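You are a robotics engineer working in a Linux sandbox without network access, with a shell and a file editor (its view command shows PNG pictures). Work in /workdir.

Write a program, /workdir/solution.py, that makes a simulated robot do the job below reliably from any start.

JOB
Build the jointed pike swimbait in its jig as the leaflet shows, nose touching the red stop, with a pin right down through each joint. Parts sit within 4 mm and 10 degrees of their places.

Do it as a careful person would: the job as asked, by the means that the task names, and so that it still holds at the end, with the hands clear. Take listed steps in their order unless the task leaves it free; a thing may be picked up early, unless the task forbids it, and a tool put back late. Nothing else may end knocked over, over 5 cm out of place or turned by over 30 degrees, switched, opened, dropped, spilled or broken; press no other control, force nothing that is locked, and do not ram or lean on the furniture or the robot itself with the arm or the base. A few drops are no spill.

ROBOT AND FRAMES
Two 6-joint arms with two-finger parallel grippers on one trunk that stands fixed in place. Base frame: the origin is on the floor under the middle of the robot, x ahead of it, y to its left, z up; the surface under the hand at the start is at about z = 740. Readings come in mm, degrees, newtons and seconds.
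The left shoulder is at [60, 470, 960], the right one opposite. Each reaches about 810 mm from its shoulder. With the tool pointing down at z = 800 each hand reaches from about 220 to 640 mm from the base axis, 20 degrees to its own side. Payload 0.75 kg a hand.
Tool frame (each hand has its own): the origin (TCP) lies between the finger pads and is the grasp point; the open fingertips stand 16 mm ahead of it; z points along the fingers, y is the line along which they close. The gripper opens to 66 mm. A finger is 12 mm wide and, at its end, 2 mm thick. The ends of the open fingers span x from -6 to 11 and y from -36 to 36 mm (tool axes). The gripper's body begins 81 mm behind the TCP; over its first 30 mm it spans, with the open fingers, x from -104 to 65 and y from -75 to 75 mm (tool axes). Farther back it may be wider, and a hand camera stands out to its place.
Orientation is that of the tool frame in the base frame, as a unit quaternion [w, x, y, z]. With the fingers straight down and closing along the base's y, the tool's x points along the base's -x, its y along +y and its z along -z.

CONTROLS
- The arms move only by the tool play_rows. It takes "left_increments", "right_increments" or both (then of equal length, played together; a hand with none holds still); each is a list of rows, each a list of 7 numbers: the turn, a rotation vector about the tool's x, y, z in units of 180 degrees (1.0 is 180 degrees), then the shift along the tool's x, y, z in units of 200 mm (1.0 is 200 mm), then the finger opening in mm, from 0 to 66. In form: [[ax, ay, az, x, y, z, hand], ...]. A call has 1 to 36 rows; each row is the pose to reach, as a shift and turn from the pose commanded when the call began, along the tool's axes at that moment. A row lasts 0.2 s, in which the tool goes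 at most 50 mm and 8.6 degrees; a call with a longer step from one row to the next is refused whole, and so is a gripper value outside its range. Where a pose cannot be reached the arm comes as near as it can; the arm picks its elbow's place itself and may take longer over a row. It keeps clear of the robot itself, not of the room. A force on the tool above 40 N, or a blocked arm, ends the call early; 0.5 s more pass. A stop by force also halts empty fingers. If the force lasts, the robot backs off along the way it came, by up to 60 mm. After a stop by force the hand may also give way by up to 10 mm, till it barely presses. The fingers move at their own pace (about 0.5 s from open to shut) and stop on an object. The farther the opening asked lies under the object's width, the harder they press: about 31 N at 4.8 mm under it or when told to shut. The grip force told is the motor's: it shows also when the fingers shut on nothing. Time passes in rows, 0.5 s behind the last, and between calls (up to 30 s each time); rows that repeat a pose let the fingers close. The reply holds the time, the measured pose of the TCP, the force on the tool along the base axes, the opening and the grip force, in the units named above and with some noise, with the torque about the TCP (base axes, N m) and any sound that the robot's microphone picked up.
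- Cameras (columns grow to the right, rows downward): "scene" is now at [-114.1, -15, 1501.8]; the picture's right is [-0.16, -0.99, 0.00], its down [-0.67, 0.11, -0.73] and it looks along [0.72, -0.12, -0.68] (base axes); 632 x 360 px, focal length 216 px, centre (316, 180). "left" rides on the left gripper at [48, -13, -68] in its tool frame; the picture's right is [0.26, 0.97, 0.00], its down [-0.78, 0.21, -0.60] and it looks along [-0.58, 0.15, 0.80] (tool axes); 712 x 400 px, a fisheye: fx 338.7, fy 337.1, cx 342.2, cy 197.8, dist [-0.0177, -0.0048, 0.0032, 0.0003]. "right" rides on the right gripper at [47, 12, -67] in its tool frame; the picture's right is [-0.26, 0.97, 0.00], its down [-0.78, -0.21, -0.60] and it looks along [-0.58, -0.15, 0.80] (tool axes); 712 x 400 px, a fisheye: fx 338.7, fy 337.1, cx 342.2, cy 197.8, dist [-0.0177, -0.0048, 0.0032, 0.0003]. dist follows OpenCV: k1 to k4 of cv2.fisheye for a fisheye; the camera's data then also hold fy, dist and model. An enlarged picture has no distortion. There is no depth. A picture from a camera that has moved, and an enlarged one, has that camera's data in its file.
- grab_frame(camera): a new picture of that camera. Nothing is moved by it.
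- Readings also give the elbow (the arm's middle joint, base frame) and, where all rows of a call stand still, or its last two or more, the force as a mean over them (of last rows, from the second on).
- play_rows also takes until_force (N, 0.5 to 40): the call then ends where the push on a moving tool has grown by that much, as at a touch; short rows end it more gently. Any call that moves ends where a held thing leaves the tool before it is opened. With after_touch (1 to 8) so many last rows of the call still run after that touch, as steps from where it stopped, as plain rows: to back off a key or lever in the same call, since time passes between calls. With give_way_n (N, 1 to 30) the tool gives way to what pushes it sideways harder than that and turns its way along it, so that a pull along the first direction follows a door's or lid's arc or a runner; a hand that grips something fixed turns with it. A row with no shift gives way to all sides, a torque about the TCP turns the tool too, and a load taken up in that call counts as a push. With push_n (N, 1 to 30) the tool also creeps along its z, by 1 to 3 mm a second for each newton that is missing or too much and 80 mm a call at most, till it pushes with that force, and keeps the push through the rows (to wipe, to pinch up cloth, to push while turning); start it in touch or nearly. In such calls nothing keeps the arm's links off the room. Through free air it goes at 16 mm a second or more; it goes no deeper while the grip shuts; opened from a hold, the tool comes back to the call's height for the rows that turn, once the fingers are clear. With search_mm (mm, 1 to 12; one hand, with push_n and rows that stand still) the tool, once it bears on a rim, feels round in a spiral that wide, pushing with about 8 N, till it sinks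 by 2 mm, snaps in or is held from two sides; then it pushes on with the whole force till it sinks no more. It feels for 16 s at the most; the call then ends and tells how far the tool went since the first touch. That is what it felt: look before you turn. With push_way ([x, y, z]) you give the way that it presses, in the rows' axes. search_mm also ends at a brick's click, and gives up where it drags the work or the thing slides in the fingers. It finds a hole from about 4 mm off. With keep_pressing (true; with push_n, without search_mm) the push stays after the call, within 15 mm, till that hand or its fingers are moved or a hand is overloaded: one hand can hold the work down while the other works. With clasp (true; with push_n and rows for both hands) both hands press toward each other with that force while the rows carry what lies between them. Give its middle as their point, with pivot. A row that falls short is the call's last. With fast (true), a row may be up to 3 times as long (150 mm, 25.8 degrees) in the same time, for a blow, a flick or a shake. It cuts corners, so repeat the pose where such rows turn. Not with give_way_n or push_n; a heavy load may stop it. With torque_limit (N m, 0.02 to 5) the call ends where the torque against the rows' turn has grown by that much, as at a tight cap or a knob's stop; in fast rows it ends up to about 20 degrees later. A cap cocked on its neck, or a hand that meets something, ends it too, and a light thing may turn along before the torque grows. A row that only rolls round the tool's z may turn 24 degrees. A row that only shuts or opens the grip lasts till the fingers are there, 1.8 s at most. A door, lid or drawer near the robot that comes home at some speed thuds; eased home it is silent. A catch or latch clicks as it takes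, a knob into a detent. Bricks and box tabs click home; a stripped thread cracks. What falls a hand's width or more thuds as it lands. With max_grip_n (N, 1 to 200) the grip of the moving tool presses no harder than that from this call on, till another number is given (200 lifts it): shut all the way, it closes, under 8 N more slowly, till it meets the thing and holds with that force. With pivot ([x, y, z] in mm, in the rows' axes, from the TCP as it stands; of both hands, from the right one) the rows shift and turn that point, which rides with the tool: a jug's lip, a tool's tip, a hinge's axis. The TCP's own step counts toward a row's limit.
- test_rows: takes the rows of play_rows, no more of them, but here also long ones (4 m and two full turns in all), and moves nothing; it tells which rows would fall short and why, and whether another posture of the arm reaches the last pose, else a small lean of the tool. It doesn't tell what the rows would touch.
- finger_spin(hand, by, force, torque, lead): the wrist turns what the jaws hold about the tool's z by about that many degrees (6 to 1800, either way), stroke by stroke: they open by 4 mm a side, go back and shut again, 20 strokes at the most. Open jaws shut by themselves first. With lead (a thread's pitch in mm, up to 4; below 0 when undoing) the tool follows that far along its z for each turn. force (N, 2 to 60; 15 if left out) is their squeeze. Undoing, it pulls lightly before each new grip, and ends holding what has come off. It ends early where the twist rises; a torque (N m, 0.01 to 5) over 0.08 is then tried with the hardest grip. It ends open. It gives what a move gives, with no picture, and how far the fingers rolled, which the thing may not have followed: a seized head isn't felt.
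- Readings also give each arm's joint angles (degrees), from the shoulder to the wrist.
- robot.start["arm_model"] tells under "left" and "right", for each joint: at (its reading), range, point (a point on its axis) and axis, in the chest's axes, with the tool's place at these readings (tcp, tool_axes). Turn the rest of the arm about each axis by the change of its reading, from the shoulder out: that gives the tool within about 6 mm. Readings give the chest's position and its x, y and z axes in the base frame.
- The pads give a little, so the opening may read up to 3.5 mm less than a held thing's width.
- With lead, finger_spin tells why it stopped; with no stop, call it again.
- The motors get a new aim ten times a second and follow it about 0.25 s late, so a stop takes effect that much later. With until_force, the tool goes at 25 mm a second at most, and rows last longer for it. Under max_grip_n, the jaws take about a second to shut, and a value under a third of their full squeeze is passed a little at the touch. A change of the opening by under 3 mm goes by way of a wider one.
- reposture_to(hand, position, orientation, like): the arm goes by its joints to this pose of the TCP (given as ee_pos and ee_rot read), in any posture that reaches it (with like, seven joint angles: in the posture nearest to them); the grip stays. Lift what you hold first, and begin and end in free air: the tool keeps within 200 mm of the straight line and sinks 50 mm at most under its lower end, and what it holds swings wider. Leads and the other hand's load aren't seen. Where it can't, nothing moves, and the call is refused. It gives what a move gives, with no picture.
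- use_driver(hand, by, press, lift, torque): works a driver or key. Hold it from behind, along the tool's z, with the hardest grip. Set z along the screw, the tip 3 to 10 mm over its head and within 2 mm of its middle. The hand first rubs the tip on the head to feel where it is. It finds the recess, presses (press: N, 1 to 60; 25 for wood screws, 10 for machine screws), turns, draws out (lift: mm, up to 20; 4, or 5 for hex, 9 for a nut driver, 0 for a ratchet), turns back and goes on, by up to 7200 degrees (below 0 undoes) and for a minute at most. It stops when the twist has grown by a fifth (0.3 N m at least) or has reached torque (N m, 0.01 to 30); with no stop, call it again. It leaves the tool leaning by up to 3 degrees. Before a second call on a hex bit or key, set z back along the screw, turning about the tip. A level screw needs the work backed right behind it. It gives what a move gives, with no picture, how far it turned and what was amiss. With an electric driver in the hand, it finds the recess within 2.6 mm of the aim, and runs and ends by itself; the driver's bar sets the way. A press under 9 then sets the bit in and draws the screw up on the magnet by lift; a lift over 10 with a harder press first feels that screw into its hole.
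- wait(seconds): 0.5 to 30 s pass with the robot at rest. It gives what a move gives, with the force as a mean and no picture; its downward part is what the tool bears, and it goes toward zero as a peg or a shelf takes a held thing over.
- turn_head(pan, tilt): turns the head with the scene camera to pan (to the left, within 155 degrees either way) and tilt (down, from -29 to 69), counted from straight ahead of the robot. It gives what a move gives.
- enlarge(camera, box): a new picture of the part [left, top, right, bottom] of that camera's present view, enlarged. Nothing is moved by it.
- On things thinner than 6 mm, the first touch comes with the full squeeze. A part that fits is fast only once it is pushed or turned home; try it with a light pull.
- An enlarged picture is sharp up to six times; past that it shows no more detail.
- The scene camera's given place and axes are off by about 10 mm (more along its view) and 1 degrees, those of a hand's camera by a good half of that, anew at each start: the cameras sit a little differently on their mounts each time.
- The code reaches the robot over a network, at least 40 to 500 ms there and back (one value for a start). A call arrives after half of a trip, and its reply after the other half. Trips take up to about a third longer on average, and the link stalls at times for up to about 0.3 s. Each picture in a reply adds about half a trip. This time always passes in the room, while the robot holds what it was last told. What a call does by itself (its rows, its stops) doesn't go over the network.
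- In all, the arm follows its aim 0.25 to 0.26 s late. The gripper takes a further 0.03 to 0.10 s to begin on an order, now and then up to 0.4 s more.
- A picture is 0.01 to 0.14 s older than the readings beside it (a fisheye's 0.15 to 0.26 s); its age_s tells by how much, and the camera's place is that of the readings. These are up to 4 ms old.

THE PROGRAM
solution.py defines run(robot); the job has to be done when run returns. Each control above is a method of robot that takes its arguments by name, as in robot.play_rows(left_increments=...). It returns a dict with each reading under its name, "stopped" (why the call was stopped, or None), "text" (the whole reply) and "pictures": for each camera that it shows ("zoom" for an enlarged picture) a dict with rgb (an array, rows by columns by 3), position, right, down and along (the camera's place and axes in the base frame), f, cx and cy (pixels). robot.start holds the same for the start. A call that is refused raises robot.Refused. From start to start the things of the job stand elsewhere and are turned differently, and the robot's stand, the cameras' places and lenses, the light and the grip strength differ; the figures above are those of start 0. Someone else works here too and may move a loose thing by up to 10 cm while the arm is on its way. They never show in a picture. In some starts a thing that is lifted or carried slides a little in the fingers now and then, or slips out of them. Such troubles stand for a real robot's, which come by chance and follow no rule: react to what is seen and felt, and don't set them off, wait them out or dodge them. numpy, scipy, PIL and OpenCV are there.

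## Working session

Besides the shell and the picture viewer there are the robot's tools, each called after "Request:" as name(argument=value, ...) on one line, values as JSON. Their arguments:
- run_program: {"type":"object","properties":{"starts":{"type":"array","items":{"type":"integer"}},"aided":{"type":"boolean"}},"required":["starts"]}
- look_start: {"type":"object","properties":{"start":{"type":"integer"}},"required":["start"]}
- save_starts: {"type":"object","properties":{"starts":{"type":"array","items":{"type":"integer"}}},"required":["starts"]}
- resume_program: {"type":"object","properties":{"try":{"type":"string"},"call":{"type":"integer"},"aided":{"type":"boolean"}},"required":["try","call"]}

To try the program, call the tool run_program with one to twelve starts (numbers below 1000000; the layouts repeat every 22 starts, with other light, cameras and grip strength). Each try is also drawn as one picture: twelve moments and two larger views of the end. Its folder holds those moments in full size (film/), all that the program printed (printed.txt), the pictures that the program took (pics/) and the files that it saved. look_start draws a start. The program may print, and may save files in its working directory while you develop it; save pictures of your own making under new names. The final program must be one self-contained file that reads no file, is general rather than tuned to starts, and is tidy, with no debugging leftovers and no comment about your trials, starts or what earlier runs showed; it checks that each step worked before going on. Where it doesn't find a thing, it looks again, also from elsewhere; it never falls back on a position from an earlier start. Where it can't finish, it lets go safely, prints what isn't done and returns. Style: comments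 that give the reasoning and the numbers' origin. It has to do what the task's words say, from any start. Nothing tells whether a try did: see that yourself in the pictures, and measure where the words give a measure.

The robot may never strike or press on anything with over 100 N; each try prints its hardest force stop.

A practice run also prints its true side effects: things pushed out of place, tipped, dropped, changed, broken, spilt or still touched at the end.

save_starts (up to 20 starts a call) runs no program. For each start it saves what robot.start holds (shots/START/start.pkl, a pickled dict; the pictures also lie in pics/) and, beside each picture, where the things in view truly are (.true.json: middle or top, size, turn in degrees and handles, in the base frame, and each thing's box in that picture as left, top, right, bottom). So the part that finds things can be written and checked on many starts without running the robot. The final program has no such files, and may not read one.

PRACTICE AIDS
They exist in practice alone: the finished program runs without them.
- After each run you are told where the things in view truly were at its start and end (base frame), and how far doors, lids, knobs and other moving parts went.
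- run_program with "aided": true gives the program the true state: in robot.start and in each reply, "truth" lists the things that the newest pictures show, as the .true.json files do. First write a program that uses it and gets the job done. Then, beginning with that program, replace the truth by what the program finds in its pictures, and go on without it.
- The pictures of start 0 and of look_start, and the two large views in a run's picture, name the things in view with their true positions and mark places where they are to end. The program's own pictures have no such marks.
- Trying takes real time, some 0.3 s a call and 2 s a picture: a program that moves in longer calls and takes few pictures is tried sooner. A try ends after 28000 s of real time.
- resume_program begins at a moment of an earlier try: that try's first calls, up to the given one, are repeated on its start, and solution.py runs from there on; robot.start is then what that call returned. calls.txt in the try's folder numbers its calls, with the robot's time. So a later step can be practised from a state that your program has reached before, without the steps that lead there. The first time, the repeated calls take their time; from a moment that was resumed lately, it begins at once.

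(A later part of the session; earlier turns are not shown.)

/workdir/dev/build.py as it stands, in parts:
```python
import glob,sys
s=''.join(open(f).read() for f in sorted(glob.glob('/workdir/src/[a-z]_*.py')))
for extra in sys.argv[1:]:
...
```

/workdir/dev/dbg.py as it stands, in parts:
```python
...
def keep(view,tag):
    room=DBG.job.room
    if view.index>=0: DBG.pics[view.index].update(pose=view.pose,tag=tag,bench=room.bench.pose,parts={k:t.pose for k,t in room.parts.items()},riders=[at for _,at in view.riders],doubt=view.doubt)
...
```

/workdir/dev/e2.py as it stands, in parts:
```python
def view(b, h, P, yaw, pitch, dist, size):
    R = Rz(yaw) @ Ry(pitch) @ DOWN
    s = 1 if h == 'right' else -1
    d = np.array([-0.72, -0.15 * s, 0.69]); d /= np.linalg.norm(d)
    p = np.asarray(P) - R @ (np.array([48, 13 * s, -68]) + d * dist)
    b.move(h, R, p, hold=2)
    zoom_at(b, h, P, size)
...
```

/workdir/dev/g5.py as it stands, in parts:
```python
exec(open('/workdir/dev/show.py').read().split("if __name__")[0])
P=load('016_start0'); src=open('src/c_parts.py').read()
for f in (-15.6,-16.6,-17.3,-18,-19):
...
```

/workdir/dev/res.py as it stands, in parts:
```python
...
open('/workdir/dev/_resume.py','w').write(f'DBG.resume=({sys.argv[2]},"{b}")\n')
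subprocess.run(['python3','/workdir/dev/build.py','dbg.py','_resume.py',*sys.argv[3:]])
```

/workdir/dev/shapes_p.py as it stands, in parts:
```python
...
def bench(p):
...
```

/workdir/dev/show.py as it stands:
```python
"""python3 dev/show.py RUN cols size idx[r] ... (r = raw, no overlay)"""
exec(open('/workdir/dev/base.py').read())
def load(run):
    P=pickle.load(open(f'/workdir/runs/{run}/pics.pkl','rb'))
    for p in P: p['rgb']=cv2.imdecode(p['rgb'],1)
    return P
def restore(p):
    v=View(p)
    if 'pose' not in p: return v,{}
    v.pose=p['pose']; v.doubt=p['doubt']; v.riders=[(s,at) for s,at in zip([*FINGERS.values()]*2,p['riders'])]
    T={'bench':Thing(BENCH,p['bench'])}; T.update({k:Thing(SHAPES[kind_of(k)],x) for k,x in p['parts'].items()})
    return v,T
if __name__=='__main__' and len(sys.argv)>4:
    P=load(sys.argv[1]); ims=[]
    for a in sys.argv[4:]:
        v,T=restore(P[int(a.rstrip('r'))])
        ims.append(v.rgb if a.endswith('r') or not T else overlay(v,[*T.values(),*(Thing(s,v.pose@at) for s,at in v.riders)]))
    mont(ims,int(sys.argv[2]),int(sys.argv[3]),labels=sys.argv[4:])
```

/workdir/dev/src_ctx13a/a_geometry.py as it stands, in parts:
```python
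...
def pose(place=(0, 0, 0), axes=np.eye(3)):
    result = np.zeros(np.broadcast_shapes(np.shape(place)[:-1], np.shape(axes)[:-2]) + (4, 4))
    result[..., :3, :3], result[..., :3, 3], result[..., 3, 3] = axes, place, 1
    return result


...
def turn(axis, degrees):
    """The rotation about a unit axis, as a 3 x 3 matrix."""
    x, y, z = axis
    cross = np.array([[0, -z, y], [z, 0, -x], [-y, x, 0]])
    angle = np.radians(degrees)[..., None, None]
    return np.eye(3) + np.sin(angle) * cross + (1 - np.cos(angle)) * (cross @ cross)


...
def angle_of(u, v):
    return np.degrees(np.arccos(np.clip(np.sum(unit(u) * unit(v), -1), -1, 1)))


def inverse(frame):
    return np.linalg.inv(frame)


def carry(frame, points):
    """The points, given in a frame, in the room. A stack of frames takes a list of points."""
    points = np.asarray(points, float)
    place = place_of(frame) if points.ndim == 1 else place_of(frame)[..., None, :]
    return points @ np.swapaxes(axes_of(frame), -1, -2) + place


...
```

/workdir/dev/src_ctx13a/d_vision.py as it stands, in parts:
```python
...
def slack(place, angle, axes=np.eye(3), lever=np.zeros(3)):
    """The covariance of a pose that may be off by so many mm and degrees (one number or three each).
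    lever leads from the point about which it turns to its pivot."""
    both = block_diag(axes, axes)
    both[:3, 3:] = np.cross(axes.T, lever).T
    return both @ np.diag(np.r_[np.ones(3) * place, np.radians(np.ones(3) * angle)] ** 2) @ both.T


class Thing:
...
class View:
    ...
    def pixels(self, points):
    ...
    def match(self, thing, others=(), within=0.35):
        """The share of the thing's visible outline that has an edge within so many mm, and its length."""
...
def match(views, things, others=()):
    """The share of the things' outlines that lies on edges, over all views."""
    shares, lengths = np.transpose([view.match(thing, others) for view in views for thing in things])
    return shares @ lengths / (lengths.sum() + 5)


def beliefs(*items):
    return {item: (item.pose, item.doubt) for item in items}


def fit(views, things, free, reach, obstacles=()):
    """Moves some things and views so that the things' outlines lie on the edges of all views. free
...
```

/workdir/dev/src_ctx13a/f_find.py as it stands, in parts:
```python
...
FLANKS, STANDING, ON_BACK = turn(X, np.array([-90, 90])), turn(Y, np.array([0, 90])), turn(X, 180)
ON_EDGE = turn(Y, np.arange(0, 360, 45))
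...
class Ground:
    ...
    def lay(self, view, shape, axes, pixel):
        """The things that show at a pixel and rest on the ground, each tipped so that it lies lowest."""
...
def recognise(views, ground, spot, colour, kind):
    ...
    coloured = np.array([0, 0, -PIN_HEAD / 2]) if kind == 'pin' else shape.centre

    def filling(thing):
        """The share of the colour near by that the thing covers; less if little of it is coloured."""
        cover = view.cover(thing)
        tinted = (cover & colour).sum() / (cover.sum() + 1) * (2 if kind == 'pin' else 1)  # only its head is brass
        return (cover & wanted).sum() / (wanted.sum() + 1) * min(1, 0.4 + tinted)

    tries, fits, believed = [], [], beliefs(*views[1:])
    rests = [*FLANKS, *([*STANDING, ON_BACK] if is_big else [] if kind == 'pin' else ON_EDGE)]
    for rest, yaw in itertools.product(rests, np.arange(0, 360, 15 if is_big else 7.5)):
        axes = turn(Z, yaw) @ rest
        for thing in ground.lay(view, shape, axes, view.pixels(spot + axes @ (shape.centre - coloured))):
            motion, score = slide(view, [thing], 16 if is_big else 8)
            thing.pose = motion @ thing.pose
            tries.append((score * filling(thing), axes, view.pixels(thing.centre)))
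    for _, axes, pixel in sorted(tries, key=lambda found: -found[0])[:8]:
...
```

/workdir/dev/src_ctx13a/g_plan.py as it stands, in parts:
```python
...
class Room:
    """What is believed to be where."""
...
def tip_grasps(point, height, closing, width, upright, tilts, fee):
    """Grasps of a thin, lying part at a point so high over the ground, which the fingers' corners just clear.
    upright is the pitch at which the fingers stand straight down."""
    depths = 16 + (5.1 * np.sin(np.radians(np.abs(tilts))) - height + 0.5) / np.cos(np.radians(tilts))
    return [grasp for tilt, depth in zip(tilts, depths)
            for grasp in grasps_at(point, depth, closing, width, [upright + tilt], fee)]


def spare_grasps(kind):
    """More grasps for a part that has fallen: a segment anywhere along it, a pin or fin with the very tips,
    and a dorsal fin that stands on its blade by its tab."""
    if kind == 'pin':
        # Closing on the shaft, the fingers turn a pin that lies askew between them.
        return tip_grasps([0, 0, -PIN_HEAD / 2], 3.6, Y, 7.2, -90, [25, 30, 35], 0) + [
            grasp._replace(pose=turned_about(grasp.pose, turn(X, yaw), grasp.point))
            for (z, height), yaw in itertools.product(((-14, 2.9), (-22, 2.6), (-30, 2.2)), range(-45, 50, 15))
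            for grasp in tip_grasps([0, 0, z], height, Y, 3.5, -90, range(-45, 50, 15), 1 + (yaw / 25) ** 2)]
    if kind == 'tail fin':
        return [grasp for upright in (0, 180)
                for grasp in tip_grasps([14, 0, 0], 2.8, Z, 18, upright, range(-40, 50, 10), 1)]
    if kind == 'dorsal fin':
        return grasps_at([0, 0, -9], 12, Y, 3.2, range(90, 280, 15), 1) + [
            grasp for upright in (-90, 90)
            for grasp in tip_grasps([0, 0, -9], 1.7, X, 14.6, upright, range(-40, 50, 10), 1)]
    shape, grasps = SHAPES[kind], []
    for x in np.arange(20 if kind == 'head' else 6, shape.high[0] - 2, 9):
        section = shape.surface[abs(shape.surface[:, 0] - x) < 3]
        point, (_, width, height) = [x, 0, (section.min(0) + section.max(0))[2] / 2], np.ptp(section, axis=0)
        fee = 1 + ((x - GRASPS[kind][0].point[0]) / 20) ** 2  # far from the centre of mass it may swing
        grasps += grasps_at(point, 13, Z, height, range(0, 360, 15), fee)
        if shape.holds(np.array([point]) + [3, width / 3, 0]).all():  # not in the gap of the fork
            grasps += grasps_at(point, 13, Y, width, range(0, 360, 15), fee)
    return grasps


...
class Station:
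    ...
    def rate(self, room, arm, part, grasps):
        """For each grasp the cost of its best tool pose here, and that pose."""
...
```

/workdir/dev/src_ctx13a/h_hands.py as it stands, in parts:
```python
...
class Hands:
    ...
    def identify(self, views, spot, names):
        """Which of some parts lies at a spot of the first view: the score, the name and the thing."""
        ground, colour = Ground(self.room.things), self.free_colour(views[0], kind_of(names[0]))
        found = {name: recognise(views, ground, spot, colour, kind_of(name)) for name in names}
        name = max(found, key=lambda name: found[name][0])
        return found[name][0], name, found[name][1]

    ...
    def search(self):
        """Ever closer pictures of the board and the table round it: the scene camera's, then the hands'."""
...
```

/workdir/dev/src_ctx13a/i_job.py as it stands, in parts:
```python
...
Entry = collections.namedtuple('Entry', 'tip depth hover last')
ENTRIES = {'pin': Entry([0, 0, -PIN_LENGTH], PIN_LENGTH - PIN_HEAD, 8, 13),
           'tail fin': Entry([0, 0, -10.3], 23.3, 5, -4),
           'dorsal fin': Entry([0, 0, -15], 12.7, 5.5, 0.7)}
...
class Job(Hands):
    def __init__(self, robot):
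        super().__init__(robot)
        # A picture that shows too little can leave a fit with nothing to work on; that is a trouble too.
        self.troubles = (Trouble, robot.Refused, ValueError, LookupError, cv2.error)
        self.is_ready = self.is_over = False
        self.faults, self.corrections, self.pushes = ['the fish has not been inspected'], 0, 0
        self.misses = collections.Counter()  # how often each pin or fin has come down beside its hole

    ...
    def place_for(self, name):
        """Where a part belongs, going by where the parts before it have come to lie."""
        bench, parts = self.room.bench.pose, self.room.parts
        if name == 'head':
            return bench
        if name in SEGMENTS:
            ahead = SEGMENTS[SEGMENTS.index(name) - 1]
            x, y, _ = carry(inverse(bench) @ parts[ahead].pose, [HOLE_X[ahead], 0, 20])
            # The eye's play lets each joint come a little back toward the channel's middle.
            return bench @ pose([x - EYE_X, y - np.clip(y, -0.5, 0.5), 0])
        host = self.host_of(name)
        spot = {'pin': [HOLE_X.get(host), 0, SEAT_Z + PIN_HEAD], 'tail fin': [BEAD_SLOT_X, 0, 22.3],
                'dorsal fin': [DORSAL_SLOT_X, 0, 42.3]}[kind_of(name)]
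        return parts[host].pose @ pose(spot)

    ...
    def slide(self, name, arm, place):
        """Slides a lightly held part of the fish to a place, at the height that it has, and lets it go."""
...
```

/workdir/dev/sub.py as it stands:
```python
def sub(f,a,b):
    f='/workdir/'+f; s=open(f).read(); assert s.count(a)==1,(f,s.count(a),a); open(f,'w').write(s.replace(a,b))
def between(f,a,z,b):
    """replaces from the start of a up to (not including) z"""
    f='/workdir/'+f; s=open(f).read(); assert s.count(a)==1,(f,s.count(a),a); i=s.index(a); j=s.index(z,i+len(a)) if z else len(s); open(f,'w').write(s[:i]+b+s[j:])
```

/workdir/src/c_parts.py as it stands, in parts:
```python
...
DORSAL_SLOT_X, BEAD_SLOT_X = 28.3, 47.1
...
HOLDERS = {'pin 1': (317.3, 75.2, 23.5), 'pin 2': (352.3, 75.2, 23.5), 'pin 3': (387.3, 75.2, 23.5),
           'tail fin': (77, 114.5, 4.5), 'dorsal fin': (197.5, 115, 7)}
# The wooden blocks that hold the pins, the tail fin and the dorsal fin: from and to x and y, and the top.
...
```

```bash
cd /workdir && cat > dev/t25.py <<'E'
"""does recognise tell which way up a fallen tail fin is? Also fits the flipped pose."""
exec(open('/workdir/dev/show.py').read().split("if __name__")[0])
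import re
cases=[]
for run in sorted(os.listdir('/workdir/runs')):
    if not run.startswith(('037','038')): continue
    L=open(f'/workdir/runs/{run}/log.txt').read().splitlines(); seen=set()
    for k,l in enumerate(L):
        m=re.search(r'identify \[(\d+), (\d+)\] \[(.*?)\].* ([\d.]+) tail fin centre',l)
        if m and float(m[4])>.38 and frozenset(m.group(1,2)) not in seen and len(seen)<2:
            seen.add(frozenset(m.group(1,2))); true=next((x for x in L[k::-1] if 'TRUE tail fin' in x),'')[25:]
            cases.append((run,int(m[1]),int(m[2]),[float(x) for x in m[3].split()],true))
for run,a,b,spot,true in cases[int(sys.argv[1])::2]:
    P=load(run); (v,T),(w,_)=restore(P[a]),restore(P[b]); T.pop('tail fin',None); name='tail fin'
    J=Job.__new__(Job); J.room=Room(T.pop('bench'),[]); J.room.parts=T; B=J.room.bench.pose; spot=carry(B,np.array(spot,float))
    sc,_,t=J.identify([v,w],spot,[name]); things=J.room.things
    res=[]
    for flip in (0,180):
        u=Thing(t.shape,t.pose@pose(axes=turn(X,flip)),slack(1.5,3)); keep=beliefs(w); fit([v,w],[u],beliefs(u,w),3,things); res.append(match([v,w],[u],things)); w.pose,w.doubt=keep[w]
    print(run,true,'-> %.2f'%sc,carry(inverse(B),t.centre).round(),'y%.0f t%.0f'%(np.degrees(np.arctan2(*(inverse(B)@t.pose)[1::-1,0])),angle_of(t.pose[:3,2],Z)),'as is %.2f flipped %.2f'%tuple(res),flush=True)
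E
(timeout 500 python3 dev/t25.py 0 > /tmp/a.txt 2>&1 & timeout 500 python3 dev/t25.py 1 > /tmp/b.txt 2>&1; wait); sort /tmp/a.txt /tmp/b.txt
```

```text
037_start146  [233. -14.  20.] y-7 t89; -> 0.55 [235.  -9.  19.] y-14 t99 as is 0.56 flipped 0.80
037_start146  [248. -14.   3.] y-25 t90; -> 0.73 [250. -13.   3.] y-28 t89 as is 0.72 flipped 0.58
037_start149  [241.  53.  -9.] y-15 t121; -> 0.71 [242.  52.  -8.] y-13 t121 as is 0.71 flipped 0.53
037_start151  [289.   1.  -4.] y178 t89; -> 0.70 [289.   3.  -4.] y-179 t90 as is 0.70 flipped 0.53
038_start154  [286.  54. -15.] y-28 t90; -> 0.71 [286.  53. -16.] y-24 t94 as is 0.71 flipped 0.53
038_start154  [286.  54. -15.] y-28 t90; -> 0.72 [286.  53. -15.] y-24 t88 as is 0.71 flipped 0.57
038_start155  [ 150. -133.  -26.] y16 t90; -> 0.70 [ 149. -130.  -26.] y13 t89 as is 0.70 flipped 0.54
038_start155  [ 160. -132.  -26.] y24 t90; -> 0.70 [ 158. -129.  -25.] y21 t89 as is 0.70 flipped 0.57
038_start156  [282. -20.  11.] y-1 t20; -> 0.78 [282. -20.   9.] y-1 t18 as is 0.77 flipped 0.67
038_start157  [281.  16.  12.] y3 t21; -> 0.80 [281.  16.  10.] y3 t19 as is 0.79 flipped 0.70
038_start159  [224. -58. -15.] y26 t90; -> 0.71 [222. -39. -16.] y38 t92 as is 0.74 flipped 0.56
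038_start159  [227. -49.  -8.] y13 t126; -> 0.69 [226. -48.  -7.] y11 t129 as is 0.68 flipped 0.58
038_start160  [217.  47.  -6.] y-4 t56; -> 0.54 [218.  48.  -6.] y-6 t56 as is 0.54 flipped 0.49
038_start162  [  66. -139.  -26.] y-15 t90; -> 0.67 [  65. -138.  -23.] y-18 t88 as is 0.67 flipped 0.52
038_start162  [168. -42.   0.] y96 t92; -> 0.67 [170. -43.   1.] y99 t94 as is 0.67 flipped 0.43
```

```bash
cd /workdir && python3 - <<'E'
exec(open('dev/sub.py').read())
between('src/f_find.py','    tries, fits, believed = [], [], beliefs(*views[1:])',None,'''    def rate(thing):
        for other, (frame, doubt) in believed.items():
            other.pose, other.doubt = frame, doubt
        fit(views, [thing], {**beliefs(thing), **believed}, 8 if believed else 5, ground.things)
        score = np.mean([each.match(thing, ground.things)[0] for each in views]) * np.sqrt(filling(thing))
        fits.append((score * (0.9 if is_big and thing.pose[2, 2] < -0.7 else 1), thing))

    tries, fits, believed = [], [], beliefs(*views[1:])
    rests = [*FLANKS, *([*STANDING, ON_BACK] if is_big else [] if kind == 'pin' else ON_EDGE)]
    for rest, yaw in itertools.product(rests, np.arange(0, 360, 15 if is_big else 7.5)):
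        axes = turn(Z, yaw) @ rest
        for thing in ground.lay(view, shape, axes, view.pixels(spot + axes @ (shape.centre - coloured))):
            motion, score = slide(view, [thing], 16 if is_big else 8)
            thing.pose = motion @ thing.pose
            tries.append((score * filling(thing), axes, view.pixels(thing.centre)))
    for _, axes, pixel in sorted(tries, key=lambda found: -found[0])[:8]:
        for thing in ground.lay(view, shape, axes, pixel):
            # A second view tells how far away the thing is, so there the ground counts for less.
            thing.doubt = thing.doubt + slack(3, 5) * bool(believed)
            rate(thing)
    if kind == 'tail fin':  # upside down it looks nearly the same, and would go into its slot too
        rate(Thing(shape, max(fits, key=lambda found: found[0])[1].pose @ pose(axes=ON_BACK), slack(1.5, 3)))
    for other, (frame, doubt) in believed.items():
        other.pose, other.doubt = frame, doubt
    return max(fits, key=lambda found: found[0])
''')
sub('src/c_parts.py',"'tail fin': (77, 114.5, 4.5)","'tail fin': (76, 115, 4.5)")
sub('src/i_job.py',"Entry([0, 0, -10.3], 23.3, 5, -4)","Entry([0, 0, -10.3], 22.7, 5.5, -4)")
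sub('src/i_job.py',"[BEAD_SLOT_X, 0, 22.3]","[BEAD_SLOT_X, 0, 22.9]")
sub('src/i_job.py',"ValueError, LookupError, cv2.error)","ValueError, ArithmeticError, LookupError, cv2.error)")
sub('dev/build.py',"s=''.join(open(f).read() for f in sorted(glob.glob('/workdir/src/[a-z]_*.py')))","s='\\n\\n\\n'.join(open(f).read().strip('\\n') for f in sorted(glob.glob('/workdir/src/[a-z]_*.py')))+'\\n'")
E
(timeout 500 python3 dev/t25.py 0 > /tmp/a.txt 2>&1 & timeout 500 python3 dev/t25.py 1 > /tmp/b.txt 2>&1; wait); sort /tmp/a.txt /tmp/b.txt; grep -n "22\.3\|23\.3" src/*.py dev/mock.py; W=170 dev/lg.sh 038_start154 330 420 "glide\|settle\|travel\|CHECKPOINT\|TRUTH" | head -30; cat dev/t15.py
```

```text
037_start146  [233. -14.  20.] y-7 t89; -> 0.81 [234. -12.  20.] y-11 t86 as is 0.80 flipped 0.56
037_start146  [248. -14.   3.] y-25 t90; -> 0.73 [250. -13.   3.] y-28 t89 as is 0.72 flipped 0.58
037_start149  [241.  53.  -9.] y-15 t121; -> 0.71 [242.  52.  -8.] y-13 t121 as is 0.71 flipped 0.53
037_start151  [289.   1.  -4.] y178 t89; -> 0.70 [289.   3.  -4.] y-179 t90 as is 0.70 flipped 0.53
038_start154  [286.  54. -15.] y-28 t90; -> 0.71 [286.  53. -16.] y-24 t94 as is 0.71 flipped 0.53
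038_start154  [286.  54. -15.] y-28 t90; -> 0.72 [286.  53. -15.] y-24 t88 as is 0.71 flipped 0.57
038_start155  [ 150. -133.  -26.] y16 t90; -> 0.70 [ 149. -130.  -26.] y13 t89 as is 0.70 flipped 0.54
038_start155  [ 160. -132.  -26.] y24 t90; -> 0.70 [ 158. -129.  -25.] y21 t89 as is 0.70 flipped 0.57
038_start156  [282. -20.  11.] y-1 t20; -> 0.78 [282. -20.   9.] y-1 t18 as is 0.77 flipped 0.67
038_start157  [281.  16.  12.] y3 t21; -> 0.80 [281.  16.  10.] y3 t19 as is 0.79 flipped 0.70
038_start159  [224. -58. -15.] y26 t90; -> 0.71 [222. -39. -16.] y38 t92 as is 0.74 flipped 0.56
038_start159  [227. -49.  -8.] y13 t126; -> 0.69 [226. -48.  -7.] y11 t129 as is 0.68 flipped 0.58
038_start160  [217.  47.  -6.] y-4 t56; -> 0.54 [218.  48.  -6.] y-6 t56 as is 0.54 flipped 0.49
038_start162  [  66. -139.  -26.] y-15 t90; -> 0.67 [  65. -138.  -23.] y-18 t88 as is 0.67 flipped 0.52
038_start162  [168. -42.   0.] y96 t92; -> 0.67 [170. -43.   1.] y99 t94 as is 0.67 flipped 0.43
   0    0.0 WILL DROP ('tail fin',)
 333  628.0 DROP tail fin [224.3  25.5  68.8] r[ 0.   0.2 -0.4]
 334  629.5 fingers r F[-5.5 -3.2 -0.3] w14.8 g0
 336  632.9 fingers r F[-4.  -2.5  0.6] w0.0 g26
 336  632.9 TROUBLE the tail fin has slipped out of the right hand
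 338  635.5 fingers r F[ 1.3  1.  -1.1] w15.9 g0
 349  657.7 review [70, 71, 73, 74] 0.72 [37.2 -1.4 21.9] [93.2 -1.6 23.1] [141.4   0.2  23.1] [186.3   1.4  21.4] nose 0.4
 349  657.7 PROUD tail fin None [70, 71, 73, 74] 0.14 [205.4   1.5  22.5] r[ 0.2 -0.3  0.3]
 353  673.0 review [76] 0.72 [37.7 -1.2 21.9] [93.2 -1.6 23.1] [141.4   0.1  23.1] [185.9   1.6  21.4] nose 0.9
 353  673.0 FIND tail fin
 353  673.0 TRUE tail fin [286.  54. -15.] y-28 t90;
 355  673.0 track ? pics [78] 0.24 [ 76.3 114.8   5. ] r[-12.4  -3.    5.8] moved [ 3.1  0.8  1.6 -2.8 12.3  5.8]
 356  673.0 identify [79] [288.   51.8 -14.3] r[ 0.61 tail fin centre [284.4  49.8 -13.9] yaw -26 tilt 88
 362  696.0 identify [81, 83] [292.6  50.1 -14.4] r[ 0.64 tail fin centre [284.1  51.7 -16.4] yaw -24 tilt 88
 362  696.0 identify [83, 81] [284.4  52.3 -14.4] r[ 0.63 tail fin centre [284.1  51.7 -16.5] yaw -24 tilt 92
 362  696.0 FOUND tail fin [284.1  51.7 -16.4]
 362  696.0 TRUE tail fin [286.  54. -15.] y-28 t90;
 362  696.0 TROUBLE no hand can bring the tail fin to its place
 373  748.3 review [85, 86, 88, 89] 0.74 [37.4 -1.4 22. ] [93.4 -1.6 23.2] [141.4   0.2  23.1] [186.3   1.4  21.2] nose 0.6
 373  748.3 PROUD tail fin None [85, 86, 88, 89] 0.15 [205.4   1.7  22.3] r[-0.  -0.4  0.8]
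 377  762.0 review [91] 0.72 [37.8 -1.3 22. ] [93.2 -1.7 23.2] [141.3  -0.1  23.1] [185.8   1.7  21.2] nose 1.0
 377  762.0 FIND tail fin
 377  762.0 TRUE tail fin [286.  54. -15.] y-28 t90;
 379  762.0 track ? pics [93] 0.24 [ 76.3 114.9   5. ] r[-11.8  -2.9   5.6] moved [ 3.1  0.8  1.6 -2.8 11.8  5.5]
 380  762.0 identify [94] [288.   51.8 -14.3] r[ 0.61 tail fin centre [282.4  40.2  -3. ] yaw -26 tilt 91
 386  781.0 identify [96, 98] [287.7  44.   -3.7] r[ 0.66 tail fin centre [284.2  51.7 -16.2] yaw -24 tilt 97
 386  781.0 identify [98, 96] [289.7  52.5  -3.7] r[ 0.66 tail fin centre [284.2  51.8 -16.2] yaw -24 tilt 82
 386  781.0 FOUND tail fin [284.2  51.8 -16.2]
 386  781.0 TRUE tail fin [286.  54. -15.] y-28 t90;
 386  781.0 TROUBLE no hand can bring the tail fin to its place
"""planner on fins lying flat at random places"""
exec(open('/workdir/dev/base.py').read())
def job_of(path):
    link=Link(FakeRobot())
    class U(pickle.Unpickler):
        def persistent_load(self,k): return link if k=='link' else BENCH if k=='bench' else SHAPES[k[6:]] if k.startswith('shape') else globals()[k[6:]]
        def find_class(self,m,n): return globals()[n] if n in('Grasp','Entry') else super().find_class(m,n)
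    return U(open(path,'rb')).load()
def goal_of(J,name):
    kind=kind_of(name); tip=ENTRIES[kind][0]; place=shifted(J.place_for(name),(6 if kind=='pin' else 2)*Z)
    return Station(place@SPINS if kind=='pin' else place,sights=tip-np.outer([1,6,12],Z),lever=15)
if __name__=='__main__':
    name=sys.argv[1]; rng=np.random.default_rng(int(sys.argv[2]))
    J=job_of('/workdir/runs/036_start142/state_%d.pkl'%(477 if name=='dorsal fin' else 361)); room=J.room; shape=SHAPES[name]
    G=Ground([t for k,t in room.parts.items() if k!=name]+[room.bench]); n=0
    while n<int(sys.argv[3]):
        b=np.array([rng.uniform(120,330),rng.uniform(-110,110),0]); spot=carry(room.bench.pose,b)*[1,1,0]; yaw=rng.uniform(0,360); ax=turn(Z,yaw)@FLANKS[rng.integers(2)]
        h=G.resting(shape,ax[None],spot[None])[0,0]; P=pose(spot+h*Z-ax@shape.centre,ax)
        if np.ptp(G.under(carry(P,shape.few)))>1: continue
        n+=1; room.parts[name]=part=Thing(shape,P); start=J.station_of(name); sp=spare_grasps(name)
        c=[start.rate(room,a,part,sp)[0].min() for a in J.arms]; t0=time.time()
        try: arm,g,tool=J.plan(name,goal_of(J,name)); r='OK '+arm.side
        except Trouble as e: r='--'
        print(b[:2].round(),'z %.0f yaw %.0f'%(h,yaw),'pick',np.round(c,1),r,'%.0fs'%(time.time()-t0),flush=True)
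```

```bash
cd /workdir && (timeout 280 python3 dev/t15.py 'tail fin' 1 14 > /tmp/a.txt 2>&1 & timeout 280 python3 dev/t15.py 'tail fin' 2 14 > /tmp/b.txt 2>&1; wait); cat /tmp/a.txt /tmp/b.txt > /tmp/before.txt
python3 - <<'E'
exec(open('dev/sub.py').read())
sub('src/g_plan.py','''        return [grasp for upright in (0, 180)
                for grasp in tip_grasps([14, 0, 0], 2.8, Z, 18, upright, range(-40, 50, 10), 1)]
''','''        root, bead = ([14, 0, 0], 2.8, Z, 18), ([0, 0, 0], 3.25, Z, 20.6)
        return [grasp for (hold, fee), upright in itertools.product(((root, 1), (bead, 3)), (0, 180))
                for grasp in tip_grasps(*hold, upright, range(-40, 50, 10), fee)]
''')
E
(timeout 280 python3 dev/t15.py 'tail fin' 1 14 > /tmp/a.txt 2>&1 & timeout 280 python3 dev/t15.py 'tail fin' 2 14 > /tmp/b.txt 2>&1; wait); cat /tmp/a.txt /tmp/b.txt > /tmp/after.txt; paste -d'|' /tmp/before.txt <(sed 's/.*pick//' /tmp/after.txt)
```

```text
[154. 103.] z 755 yaw 186 pick [inf inf] -- 13s| [52.8  inf] OK left 14s
[ 178. -108.] z 743 yaw 232 pick [6.9 6.3] OK left 13s| [6.9 6.3] OK left 16s
[ 244. -105.] z 743 yaw 242 pick [21.5  6. ] OK right 11s| [21.5  6. ] OK right 17s
[172.  59.] z 755 yaw 76 pick [inf inf] -- 11s| [inf inf] -- 16s
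[169.  75.] z 755 yaw 140 pick [22.3  inf] OK left 12s| [22.3  inf] OK left 15s
[325.  28.] z 755 yaw 250 pick [inf  6.] OK right 13s| [inf  6.] OK right 16s
[247.  79.] z 755 yaw 264 pick [inf 8.2] OK right 11s| [inf 8.2] OK right 15s
[180.  62.] z 755 yaw 90 pick [inf 42.] OK right 12s| [inf 42.] OK right 16s
[136. 102.] z 755 yaw 194 pick [inf inf] -- 13s| [inf inf] -- 15s
[125.  72.] z 755 yaw 22 pick [inf inf] -- 14s| [inf inf] -- 13s
[140. 102.] z 755 yaw 271 pick [19.2  inf] OK left 14s| [19.2  inf] OK left 13s
[127.  68.] z 755 yaw 283 pick [9.8 inf] OK left 15s| [9.8 inf] OK left 14s
[312.  37.] z 755 yaw 249 pick [ inf 16.6] OK right 15s| [ inf 16.6] OK right 14s
[256.  98.] z 755 yaw 126 pick [inf 39.] OK right 14s| [inf 39.] OK right 14s
[227.  86.] z 755 yaw 279 pick [inf 24.] OK right 13s| [inf 24.] OK right 15s
[314.  -6.] z 755 yaw 250 pick [inf 5.9] OK right 12s| [inf 5.9] OK right 16s
[263.  77.] z 755 yaw 232 pick [inf 6.9] OK right 11s| [inf 6.9] OK right 17s
[295. -25.] z 755 yaw 351 pick [ inf 14.1] OK right 11s| [34.8  8.8] OK right 17s
[325.  23.] z 755 yaw 348 pick [inf 5.9] OK right 12s| [inf 5.9] OK right 16s
[129.  84.] z 755 yaw 201 pick [22. inf] OK left 12s| [22. inf] OK left 15s
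[324. -51.] z 755 yaw 93 pick [inf 5.7] OK right 12s| [inf 5.7] OK right 17s
[ 322. -107.] z 743 yaw 284 pick [8.  5.7] OK left 13s| [8.  5.7] OK left 17s
[324. -34.] z 755 yaw 242 pick [inf 5.9] OK right 14s| [inf 5.9] OK right 16s
[245. 108.] z 755 yaw 347 pick [inf 9.9] OK right 14s| [inf 9.9] OK right 14s
[317.  26.] z 755 yaw 57 pick [inf  6.] OK right 15s| [inf  6.] OK right 14s
[296. -33.] z 755 yaw 305 pick [inf 7.5] OK right 15s| [24.9  7.5] OK right 15s
[167.  87.] z 755 yaw 109 pick [13.3  inf] OK left 14s| [13.3  inf] OK left 13s
[313.  -4.] z 755 yaw 237 pick [inf 6.1] OK right 15s| [inf 6.1] OK right 14s
```

```bash
cd /workdir && python3 - <<'E'
exec(open('dev/sub.py').read())
sub('src/g_plan.py','''        root, bead = ([14, 0, 0], 2.8, Z, 18), ([0, 0, 0], 3.25, Z, 20.6)
        return [grasp for (hold, fee), upright in itertools.product(((root, 1), (bead, 3)), (0, 180))
''','''        # Between the bead's round ends it may swivel, so that is the last resort.
        root, bead = ([14, 0, 0], 2.8, Z, 18), ([0, 0, 0], 3.25, Z, 20.6)
        return [grasp for (hold, fee), upright in itertools.product(((root, 1), (bead, 10)), (0, 180))
''')
E
awk 'length>120 {print FILENAME": "FNR}' src/*.py; python3 dev/unused.py; python3 dev/build.py dbg.py && python3 dev/mock.py 0 4 8 2>&1 | tail -20 && python3 dev/build.py dbg.py "DBG.pick=('tail fin',)"
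```

```text
2677 lines
The swimbait is built.
start 0 built 9 calls 336 sim 474 cpu 13
The swimbait is built.
start 4 built 9 calls 327 sim 450 cpu 13
The swimbait is built.
start 8 built 9 calls 346 sim 484 cpu 24
2680 lines
```

Request:
run_program(starts=[178,179,180,181,182,183,184,185], aided=true)

```text
start 178: the program ran to its end; ended at 1738 s after 876 calls; force stops 0; side effects: none; picture: runs/040_start178/film.png
truly, at the start (base frame, mm): pike head middle [588.0, 174.0, 772.0], turned 177.0 degrees; pike chest segment middle [607.0, 277.0, 773.0], turned -134.0 degrees; pike belly segment middle [382.0, 155.0, 765.0], turned -25.0 degrees; pike tail segment middle [526.0, 433.0, 751.0], turned 34.0 degrees; tail fin middle [600.0, 73.0, 774.0], turned -90.0 degrees; swimbait jig middle [485.0, 48.0, 771.0], turned -90.0 degrees; swimbait board middle [530.0, 50.0, 756.0], turned -90.0 degrees
truly, at the end (base frame, mm): pike head middle [484.0, 139.0, 790.0], turned -90.0 degrees; pike chest segment middle [482.0, 83.0, 791.0], turned -90.0 degrees; pike belly segment middle [482.0, 36.0, 791.0], turned -89.0 degrees; pike tail segment middle [482.0, -9.0, 790.0], turned -90.0 degrees; hinge pin middle [483.0, 108.0, 794.0], turned -12.0 degrees; hinge pin middle [482.0, 58.0, 794.0], turned -9.0 degrees; hinge pin middle [482.0, 14.0, 794.0], turned -78.0 degrees; tail fin middle [483.0, -57.0, 793.0], turned -89.0 degrees; dorsal fin middle [482.0, -12.0, 815.0], turned -89.0 degrees; yellow lead middle [520.0, 515.0, 742.0]; black lead middle [520.0, 600.0, 742.0]; yellow lead middle [521.0, -500.0, 742.0]; black lead middle [521.0, -415.0, 742.0]; yellow plug middle [648.0, 535.0, 747.0], turned -90.0 degrees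; yellow plug middle [648.0, 495.0, 747.0], turned -90.0 degrees; black plug middle [645.0, 580.0, 747.0], turned -90.0 degrees
belly: the right arm was stopped (stopped in row 2 (left hand): the held thing left the tool; the commanded pose is now the measured one)
belly: the left arm was stopped (stopped in row 11 (left hand): the held thing left the tool; the commanded pose is now the measured one)
tail fin: the tail fin has slipped out of the right hand
dorsal fin: the dorsal fin doesn't find its hole
The swimbait is built.

start 179: the program ran to its end; ended at 1184 s after 562 calls; force stops 0; side effects: none; picture: runs/040_start179/film.png
truly, at the start (base frame, mm): pike head middle [402.0, 339.0, 771.0], turned 150.0 degrees; pike chest segment middle [484.0, 357.0, 773.0], turned 95.0 degrees; pike belly segment middle [440.0, -220.0, 773.0], turned 14.0 degrees; pike tail segment middle [447.0, 267.0, 772.0], turned -50.0 degrees; tail fin middle [600.0, 72.0, 774.0], turned -90.0 degrees; dorsal fin middle [600.0, -22.0, 779.0], turned -90.0 degrees; swimbait jig middle [485.0, 47.0, 771.0], turned -90.0 degrees; swimbait board middle [530.0, 50.0, 756.0], turned -90.0 degrees
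truly, at the end (base frame, mm): pike head middle [483.0, 139.0, 790.0], turned -89.0 degrees; pike chest segment middle [484.0, 83.0, 792.0], turned -89.0 degrees; pike belly segment middle [484.0, 36.0, 791.0], turned -89.0 degrees; pike tail segment middle [485.0, -9.0, 790.0], turned -91.0 degrees; hinge pin middle [483.0, 109.0, 794.0], turned -10.0 degrees; hinge pin middle [485.0, 58.0, 794.0], turned -11.0 degrees; hinge pin middle [485.0, 14.0, 794.0], turned -10.0 degrees; tail fin middle [485.0, -56.0, 793.0], turned -92.0 degrees; dorsal fin middle [486.0, -11.0, 815.0], turned -92.0 degrees; yellow lead middle [520.0, 515.0, 742.0]; yellow lead middle [520.0, -500.0, 742.0]; black lead middle [521.0, 600.0, 742.0]; black lead middle [521.0, -415.0, 742.0]; yellow plug middle [648.0, 535.0, 747.0], turned -90.0 degrees; yellow plug middle [648.0, -520.0, 747.0], turned -90.0 degrees; yellow plug middle [648.0, 495.0, 747.0], turned -90.0 degrees
tail fin: the tail fin has slipped out of the right hand
The swimbait is built.

start 180: the program ran to its end; ended at 1535 s after 811 calls; force stops 0; side effects: none; picture: runs/040_start180/film.png
truly, at the start (base frame, mm): pike head middle [387.0, 75.0, 765.0], turned -167.0 degrees; pike chest segment middle [562.0, 203.0, 773.0], turned 66.0 degrees; pike belly segment middle [373.0, 193.0, 762.0], turned -39.0 degrees; pike tail segment middle [500.0, 429.0, 772.0], turned -30.0 degrees; tail fin middle [600.0, 122.0, 774.0], turned -90.0 degrees; dorsal fin middle [600.0, 28.0, 779.0], turned -90.0 degrees; swimbait jig middle [485.0, 97.0, 771.0], turned -90.0 degrees; swimbait board middle [530.0, 100.0, 756.0], turned -90.0 degrees; black lead middle [521.0, -365.0, 742.0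]
truly, at the end (base frame, mm): pike head middle [485.0, 189.0, 790.0], turned -90.0 degrees; pike chest segment middle [485.0, 134.0, 791.0], turned -90.0 degrees; pike belly segment middle [484.0, 86.0, 791.0], turned -92.0 degrees; pike tail segment middle [483.0, 41.0, 790.0], turned -90.0 degrees; hinge pin middle [485.0, 159.0, 794.0], turned -125.0 degrees; hinge pin middle [485.0, 110.0, 794.0], turned -14.0 degrees; hinge pin middle [483.0, 64.0, 794.0], turned -100.0 degrees; tail fin middle [485.0, -6.0, 793.0], turned -86.0 degrees; dorsal fin middle [483.0, 39.0, 815.0], turned -90.0 degrees; yellow lead middle [520.0, -450.0, 742.0]; yellow lead middle [520.0, 565.0, 742.0]; black lead middle [521.0, 650.0, 742.0]; black lead middle [521.0, -365.0, 742.0]; yellow plug middle [648.0, -470.0, 747.0], turned -90.0 degrees; yellow plug middle [648.0, -430.0, 747.0], turned -90.0 degrees; yellow plug middle [648.0, 545.0, 747.0], turned -90.0 degrees
tail fin: the tail fin has slipped out of the right hand
tail fin: the fingers shut to 0.2 mm instead of on the tail fin
tail fin: the fingers shut to 0.0 mm instead of on the tail fin
tail fin: the fingers shut to 0.4 mm instead of on the tail fin
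tail fin: the fingers shut to 0.0 mm instead of on the tail fin
tail fin: the fingers shut to 6.7 mm instead of on the tail fin
dorsal fin: the dorsal fin doesn't find its hole
The swimbait is built.

start 181: the program ran to its end; ended at 1444 s after 616 calls; force stops 0; side effects: none; picture: runs/040_start181/film.png
truly, at the start (base frame, mm): pike head middle [530.0, 284.0, 772.0], turned -102.0 degrees; pike chest segment middle [575.0, 177.0, 773.0], turned -109.0 degrees; pike belly segment middle [625.0, -256.0, 773.0], turned -64.0 degrees; pike tail segment middle [476.0, 426.0, 761.0], turned -83.0 degrees; tail fin middle [600.0, 72.0, 774.0], turned -90.0 degrees; dorsal fin middle [600.0, -22.0, 779.0], turned -90.0 degrees; swimbait jig middle [485.0, 47.0, 771.0], turned -90.0 degrees; swimbait board middle [530.0, 50.0, 756.0], turned -90.0 degrees; black lead middle [521.0, -415.0, 742.0]; swimbait leaflet middle [778.0, 121.0, 873.0], turned -92.0 degrees; yellow lead middle [520.0, 515.0, 742.0]
truly, at the end (base frame, mm): pike head middle [484.0, 139.0, 790.0], turned -90.0 degrees; pike chest segment middle [484.0, 84.0, 791.0], turned -90.0 degrees; pike belly segment middle [484.0, 35.0, 791.0], turned -91.0 degrees; pike tail segment middle [484.0, -10.0, 790.0], turned -90.0 degrees; hinge pin middle [484.0, 109.0, 794.0], turned -11.0 degrees; hinge pin middle [484.0, 59.0, 794.0], turned -14.0 degrees; hinge pin middle [483.0, 13.0, 794.0], turned -14.0 degrees; tail fin middle [431.0, -13.0, 754.0], turned -96.0 degrees; dorsal fin middle [600.0, -22.0, 779.0], turned -90.0 degrees; yellow lead middle [520.0, 515.0, 742.0]; black lead middle [521.0, 600.0, 742.0]; yellow lead middle [520.0, -500.0, 742.0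]; black lead middle [521.0, -415.0, 742.0]; yellow plug middle [648.0, 535.0, 747.0], turned -90.0 degrees; black plug middle [646.0, 580.0, 747.0], turned -90.0 degrees; yellow plug middle [648.0, 495.0, 747.0], turned -90.0 degrees
tail fin: the tail fin has slipped out of the right hand
tail fin: the fingers shut to 0.0 mm instead of on the tail fin
tail fin: the fingers shut to 0.0 mm instead of on the tail fin
tail fin: the right hand doesn't get at the tail fin
tail fin: the fingers shut to 0.3 mm instead of on the tail fin
tail fin: no hand can bring the tail fin to its place
tail fin: no hand can bring the tail fin to its place
tail fin: no hand can bring the tail fin to its place
tail fin: no hand can bring the tail fin to its place
tail fin: no hand can bring the tail fin to its place
tail fin: no hand can bring the tail fin to its place
tail fin: no hand can bring the tail fin to its place
Not done: the tail fin is not in; the dorsal fin is not in.

start 182: the program ran to its end; ended at 1409 s after 620 calls; force stops 0; side effects: none; picture: runs/040_start182/film.png
truly, at the start (base frame, mm): pike head middle [369.0, 293.0, 752.0], turned 55.0 degrees; pike chest segment middle [556.0, 302.0, 773.0], turned -5.0 degrees; pike belly segment middle [550.0, -278.0, 773.0], turned -83.0 degrees; pike tail segment middle [395.0, 129.0, 761.0], turned 99.0 degrees; hinge pin middle [559.0, -139.0, 772.0], turned -90.0 degrees; tail fin middle [600.0, 72.0, 774.0], turned -90.0 degrees; dorsal fin middle [600.0, -22.0, 779.0], turned -90.0 degrees; swimbait jig middle [485.0, 47.0, 771.0], turned -90.0 degrees; swimbait board middle [530.0, 50.0, 756.0], turned -90.0 degrees; black lead middle [521.0, -415.0, 742.0]; yellow lead middle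 [520.0, -500.0, 742.0]
truly, at the end (base frame, mm): pike head middle [483.0, 139.0, 790.0], turned -89.0 degrees; pike chest segment middle [483.0, 83.0, 791.0], turned -89.0 degrees; pike belly segment middle [483.0, 35.0, 791.0], turned -91.0 degrees; pike tail segment middle [483.0, -10.0, 790.0], turned -91.0 degrees; hinge pin middle [483.0, 108.0, 794.0], turned -10.0 degrees; hinge pin middle [483.0, 59.0, 794.0], turned -8.0 degrees; hinge pin middle [483.0, 13.0, 794.0], turned -10.0 degrees; tail fin middle [430.0, -22.0, 754.0], turned -99.0 degrees; dorsal fin middle [600.0, -22.0, 779.0], turned -90.0 degrees; yellow lead middle [520.0, 515.0, 742.0]; black lead middle [521.0, 600.0, 742.0]; yellow lead middle [520.0, -500.0, 742.0]; black lead middle [521.0, -415.0, 742.0]; yellow plug middle [648.0, -520.0, 747.0], turned -90.0 degrees; yellow plug middle [648.0, -480.0, 747.0], turned -90.0 degrees; black plug middle [646.0, -435.0, 747.0], turned -90.0 degrees
head: the left arm was stopped (stopped in row 7 (left hand): the held thing left the tool; the commanded pose is now the measured one)
tail fin: the tail fin has slipped out of the right hand
tail fin: no hand can bring the tail fin to its place
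tail fin: no hand can bring the tail fin to its place
tail fin: no hand can bring the tail fin to its place
tail fin: no hand can bring the tail fin to its place
tail fin: no hand can bring the tail fin to its place
tail fin: no hand can bring the tail fin to its place
tail fin: no hand can bring the tail fin to its place
tail fin: no hand can bring the tail fin to its place
tail fin: no hand can bring the tail fin to its place
tail fin: no hand can bring the tail fin to its place
tail fin: no hand can bring the tail fin to its place
Not done: the tail fin is not in; the dorsal fin is not in.

start 183: the program ran to its end; ended at 1388 s after 697 calls; force stops 0; side effects: none; picture: runs/040_start183/film.png
truly, at the start (base frame, mm): pike head middle [446.0, 310.0, 772.0], turned 139.0 degrees; pike chest segment middle [623.0, 370.0, 773.0], turned -8.0 degrees; pike belly segment middle [629.0, -263.0, 773.0], turned -1.0 degrees; pike tail segment middle [382.0, 202.0, 763.0], turned 12.0 degrees; hinge pin middle [559.0, -139.0, 772.0], turned -90.0 degrees; hinge pin middle [559.0, -174.0, 772.0], turned -90.0 degrees; hinge pin middle [559.0, -209.0, 772.0], turned -90.0 degrees; tail fin middle [600.0, 73.0, 774.0], turned -90.0 degrees; dorsal fin middle [600.0, -22.0, 779.0], turned -90.0 degrees; swimbait jig middle [485.0, 48.0, 771.0], turned -90.0 degrees; swimbait board middle [530.0, 50.0, 756.0], turned -90.0 degrees; black lead middle [521.0, -415.0, 742.0]; black plug middle [646.0, -395.0, 747.0], turned -90.0 degrees; yellow lead middle [521.0, -500.0, 742.0]
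truly, at the end (base frame, mm): pike head middle [483.0, 139.0, 790.0], turned -90.0 degrees; pike chest segment middle [484.0, 84.0, 791.0], turned -89.0 degrees; pike belly segment middle [484.0, 37.0, 791.0], turned -89.0 degrees; pike tail segment middle [485.0, -9.0, 790.0], turned -90.0 degrees; hinge pin middle [483.0, 109.0, 794.0], turned -11.0 degrees; hinge pin middle [484.0, 60.0, 794.0], turned -12.0 degrees; hinge pin middle [485.0, 15.0, 794.0], turned -10.0 degrees; tail fin middle [485.0, -56.0, 793.0], turned -90.0 degrees; dorsal fin middle [484.0, -11.0, 815.0], turned -91.0 degrees; yellow lead middle [520.0, 515.0, 742.0]; black lead middle [520.0, 600.0, 742.0]; yellow lead middle [521.0, -500.0, 742.0]; black lead middle [521.0, -415.0, 742.0]; yellow plug middle [648.0, 535.0, 747.0], turned -90.0 degrees; black plug middle [645.0, 580.0, 747.0], turned -90.0 degrees; yellow plug middle [648.0, 495.0, 747.0], turned -90.0 degrees
tail fin: the tail fin has slipped out of the right hand
tail fin: no hand can bring the tail fin to its place
tail fin: no hand can bring the tail fin to its place
tail fin: no hand can bring the tail fin to its place
tail fin: the fingers shut to 0.0 mm instead of on the tail fin
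The swimbait is built.

start 184: the program ran to its end; ended at 1016 s after 572 calls; force stops 0; side effects: none; picture: runs/040_start184/film.png
truly, at the start (base frame, mm): pike head middle [385.0, 85.0, 761.0], turned -127.0 degrees; pike chest segment middle [478.0, 366.0, 766.0], turned -71.0 degrees; pike belly segment middle [385.0, -34.0, 766.0], turned 5.0 degrees; pike tail segment middle [625.0, 121.0, 772.0], turned 125.0 degrees; hinge pin middle [559.0, -224.0, 772.0], turned -90.0 degrees; hinge pin middle [559.0, -259.0, 772.0], turned -90.0 degrees; tail fin middle [600.0, 22.0, 774.0], turned -90.0 degrees; swimbait jig middle [485.0, -3.0, 771.0], turned -90.0 degrees; black lead middle [521.0, -465.0, 742.0]; swimbait board middle [530.0, 0.0, 756.0], turned -90.0 degrees; black plug middle [646.0, -445.0, 747.0], turned -90.0 degrees; yellow lead middle [520.0, -550.0, 742.0]; black plug middle [646.0, -485.0, 747.0], turned -90.0 degrees; yellow plug middle [648.0, -530.0, 747.0], turned -90.0 degrees
truly, at the end (base frame, mm): pike head middle [485.0, 89.0, 790.0], turned -89.0 degrees; pike chest segment middle [486.0, 33.0, 791.0], turned -89.0 degrees; pike belly segment middle [488.0, -14.0, 791.0], turned -89.0 degrees; pike tail segment middle [488.0, -59.0, 790.0], turned -93.0 degrees; hinge pin middle [485.0, 58.0, 794.0], turned -15.0 degrees; hinge pin middle [487.0, 9.0, 794.0], turned 12.0 degrees; hinge pin middle [489.0, -36.0, 794.0], turned -10.0 degrees; tail fin middle [487.0, -106.0, 793.0], turned -89.0 degrees; dorsal fin middle [488.0, -62.0, 815.0], turned -93.0 degrees; yellow lead middle [520.0, -550.0, 742.0]; black lead middle [521.0, -465.0, 742.0]; black lead middle [521.0, 550.0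, 742.0]; yellow lead middle [520.0, 465.0, 742.0]; yellow plug middle [648.0, -530.0, 747.0], turned -90.0 degrees; yellow plug middle [648.0, -570.0, 747.0], turned -90.0 degrees; black plug middle [646.0, -485.0, 747.0], turned -90.0 degrees
tail fin: the tail fin has slipped out of the right hand
tail fin: the fingers shut to 0.0 mm instead of on the tail fin
The swimbait is built.

start 185: the program ran to its end; ended at 1252 s after 576 calls; force stops 0; side effects: none; picture: runs/040_start185/film.png
truly, at the start (base frame, mm): pike head middle [329.0, 71.0, 752.0], turned 127.0 degrees; pike chest segment middle [606.0, 225.0, 773.0], turned -43.0 degrees; pike belly segment middle [595.0, -254.0, 773.0], turned 10.0 degrees; pike tail segment middle [615.0, 305.0, 772.0], turned -118.0 degrees; tail fin middle [600.0, 73.0, 774.0], turned -90.0 degrees; black lead middle [520.0, 600.0, 742.0]; yellow lead middle [520.0, 515.0, 742.0]; black plug middle [645.0, 620.0, 747.0], turned -90.0 degrees; black plug middle [645.0, 580.0, 747.0], turned -90.0 degrees; black lead middle [521.0, -415.0, 742.0]; yellow plug middle [648.0, 535.0, 747.0], turned -90.0 degrees; yellow plug middle [648.0, 495.0, 747.0], turned -90.0 degrees
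truly, at the end (base frame, mm): pike head middle [483.0, 139.0, 790.0], turned -90.0 degrees; pike chest segment middle [482.0, 83.0, 791.0], turned -90.0 degrees; pike belly segment middle [483.0, 36.0, 791.0], turned -90.0 degrees; pike tail segment middle [485.0, -10.0, 790.0], turned -88.0 degrees; hinge pin middle [483.0, 108.0, 794.0], turned -38.0 degrees; hinge pin middle [482.0, 59.0, 794.0], turned 10.0 degrees; hinge pin middle [483.0, 14.0, 794.0], turned -10.0 degrees; tail fin middle [485.0, -57.0, 793.0], turned -91.0 degrees; dorsal fin middle [485.0, -12.0, 815.0], turned -87.0 degrees; yellow lead middle [521.0, -500.0, 742.0]; yellow lead middle [520.0, 515.0, 742.0]; black lead middle [520.0, 600.0, 742.0]; black lead middle [521.0, -415.0, 742.0]; yellow plug middle [648.0, -520.0, 747.0], turned -90.0 degrees; yellow plug middle [648.0, 535.0, 747.0], turned -90.0 degrees; black plug middle [645.0, 580.0, 747.0], turned -90.0 degrees
tail: the left arm was stopped (stopped in row 7 (left hand): the held thing left the tool; the commanded pose is now the measured one)
tail fin: the tail fin has slipped out of the right hand
The swimbait is built.
```

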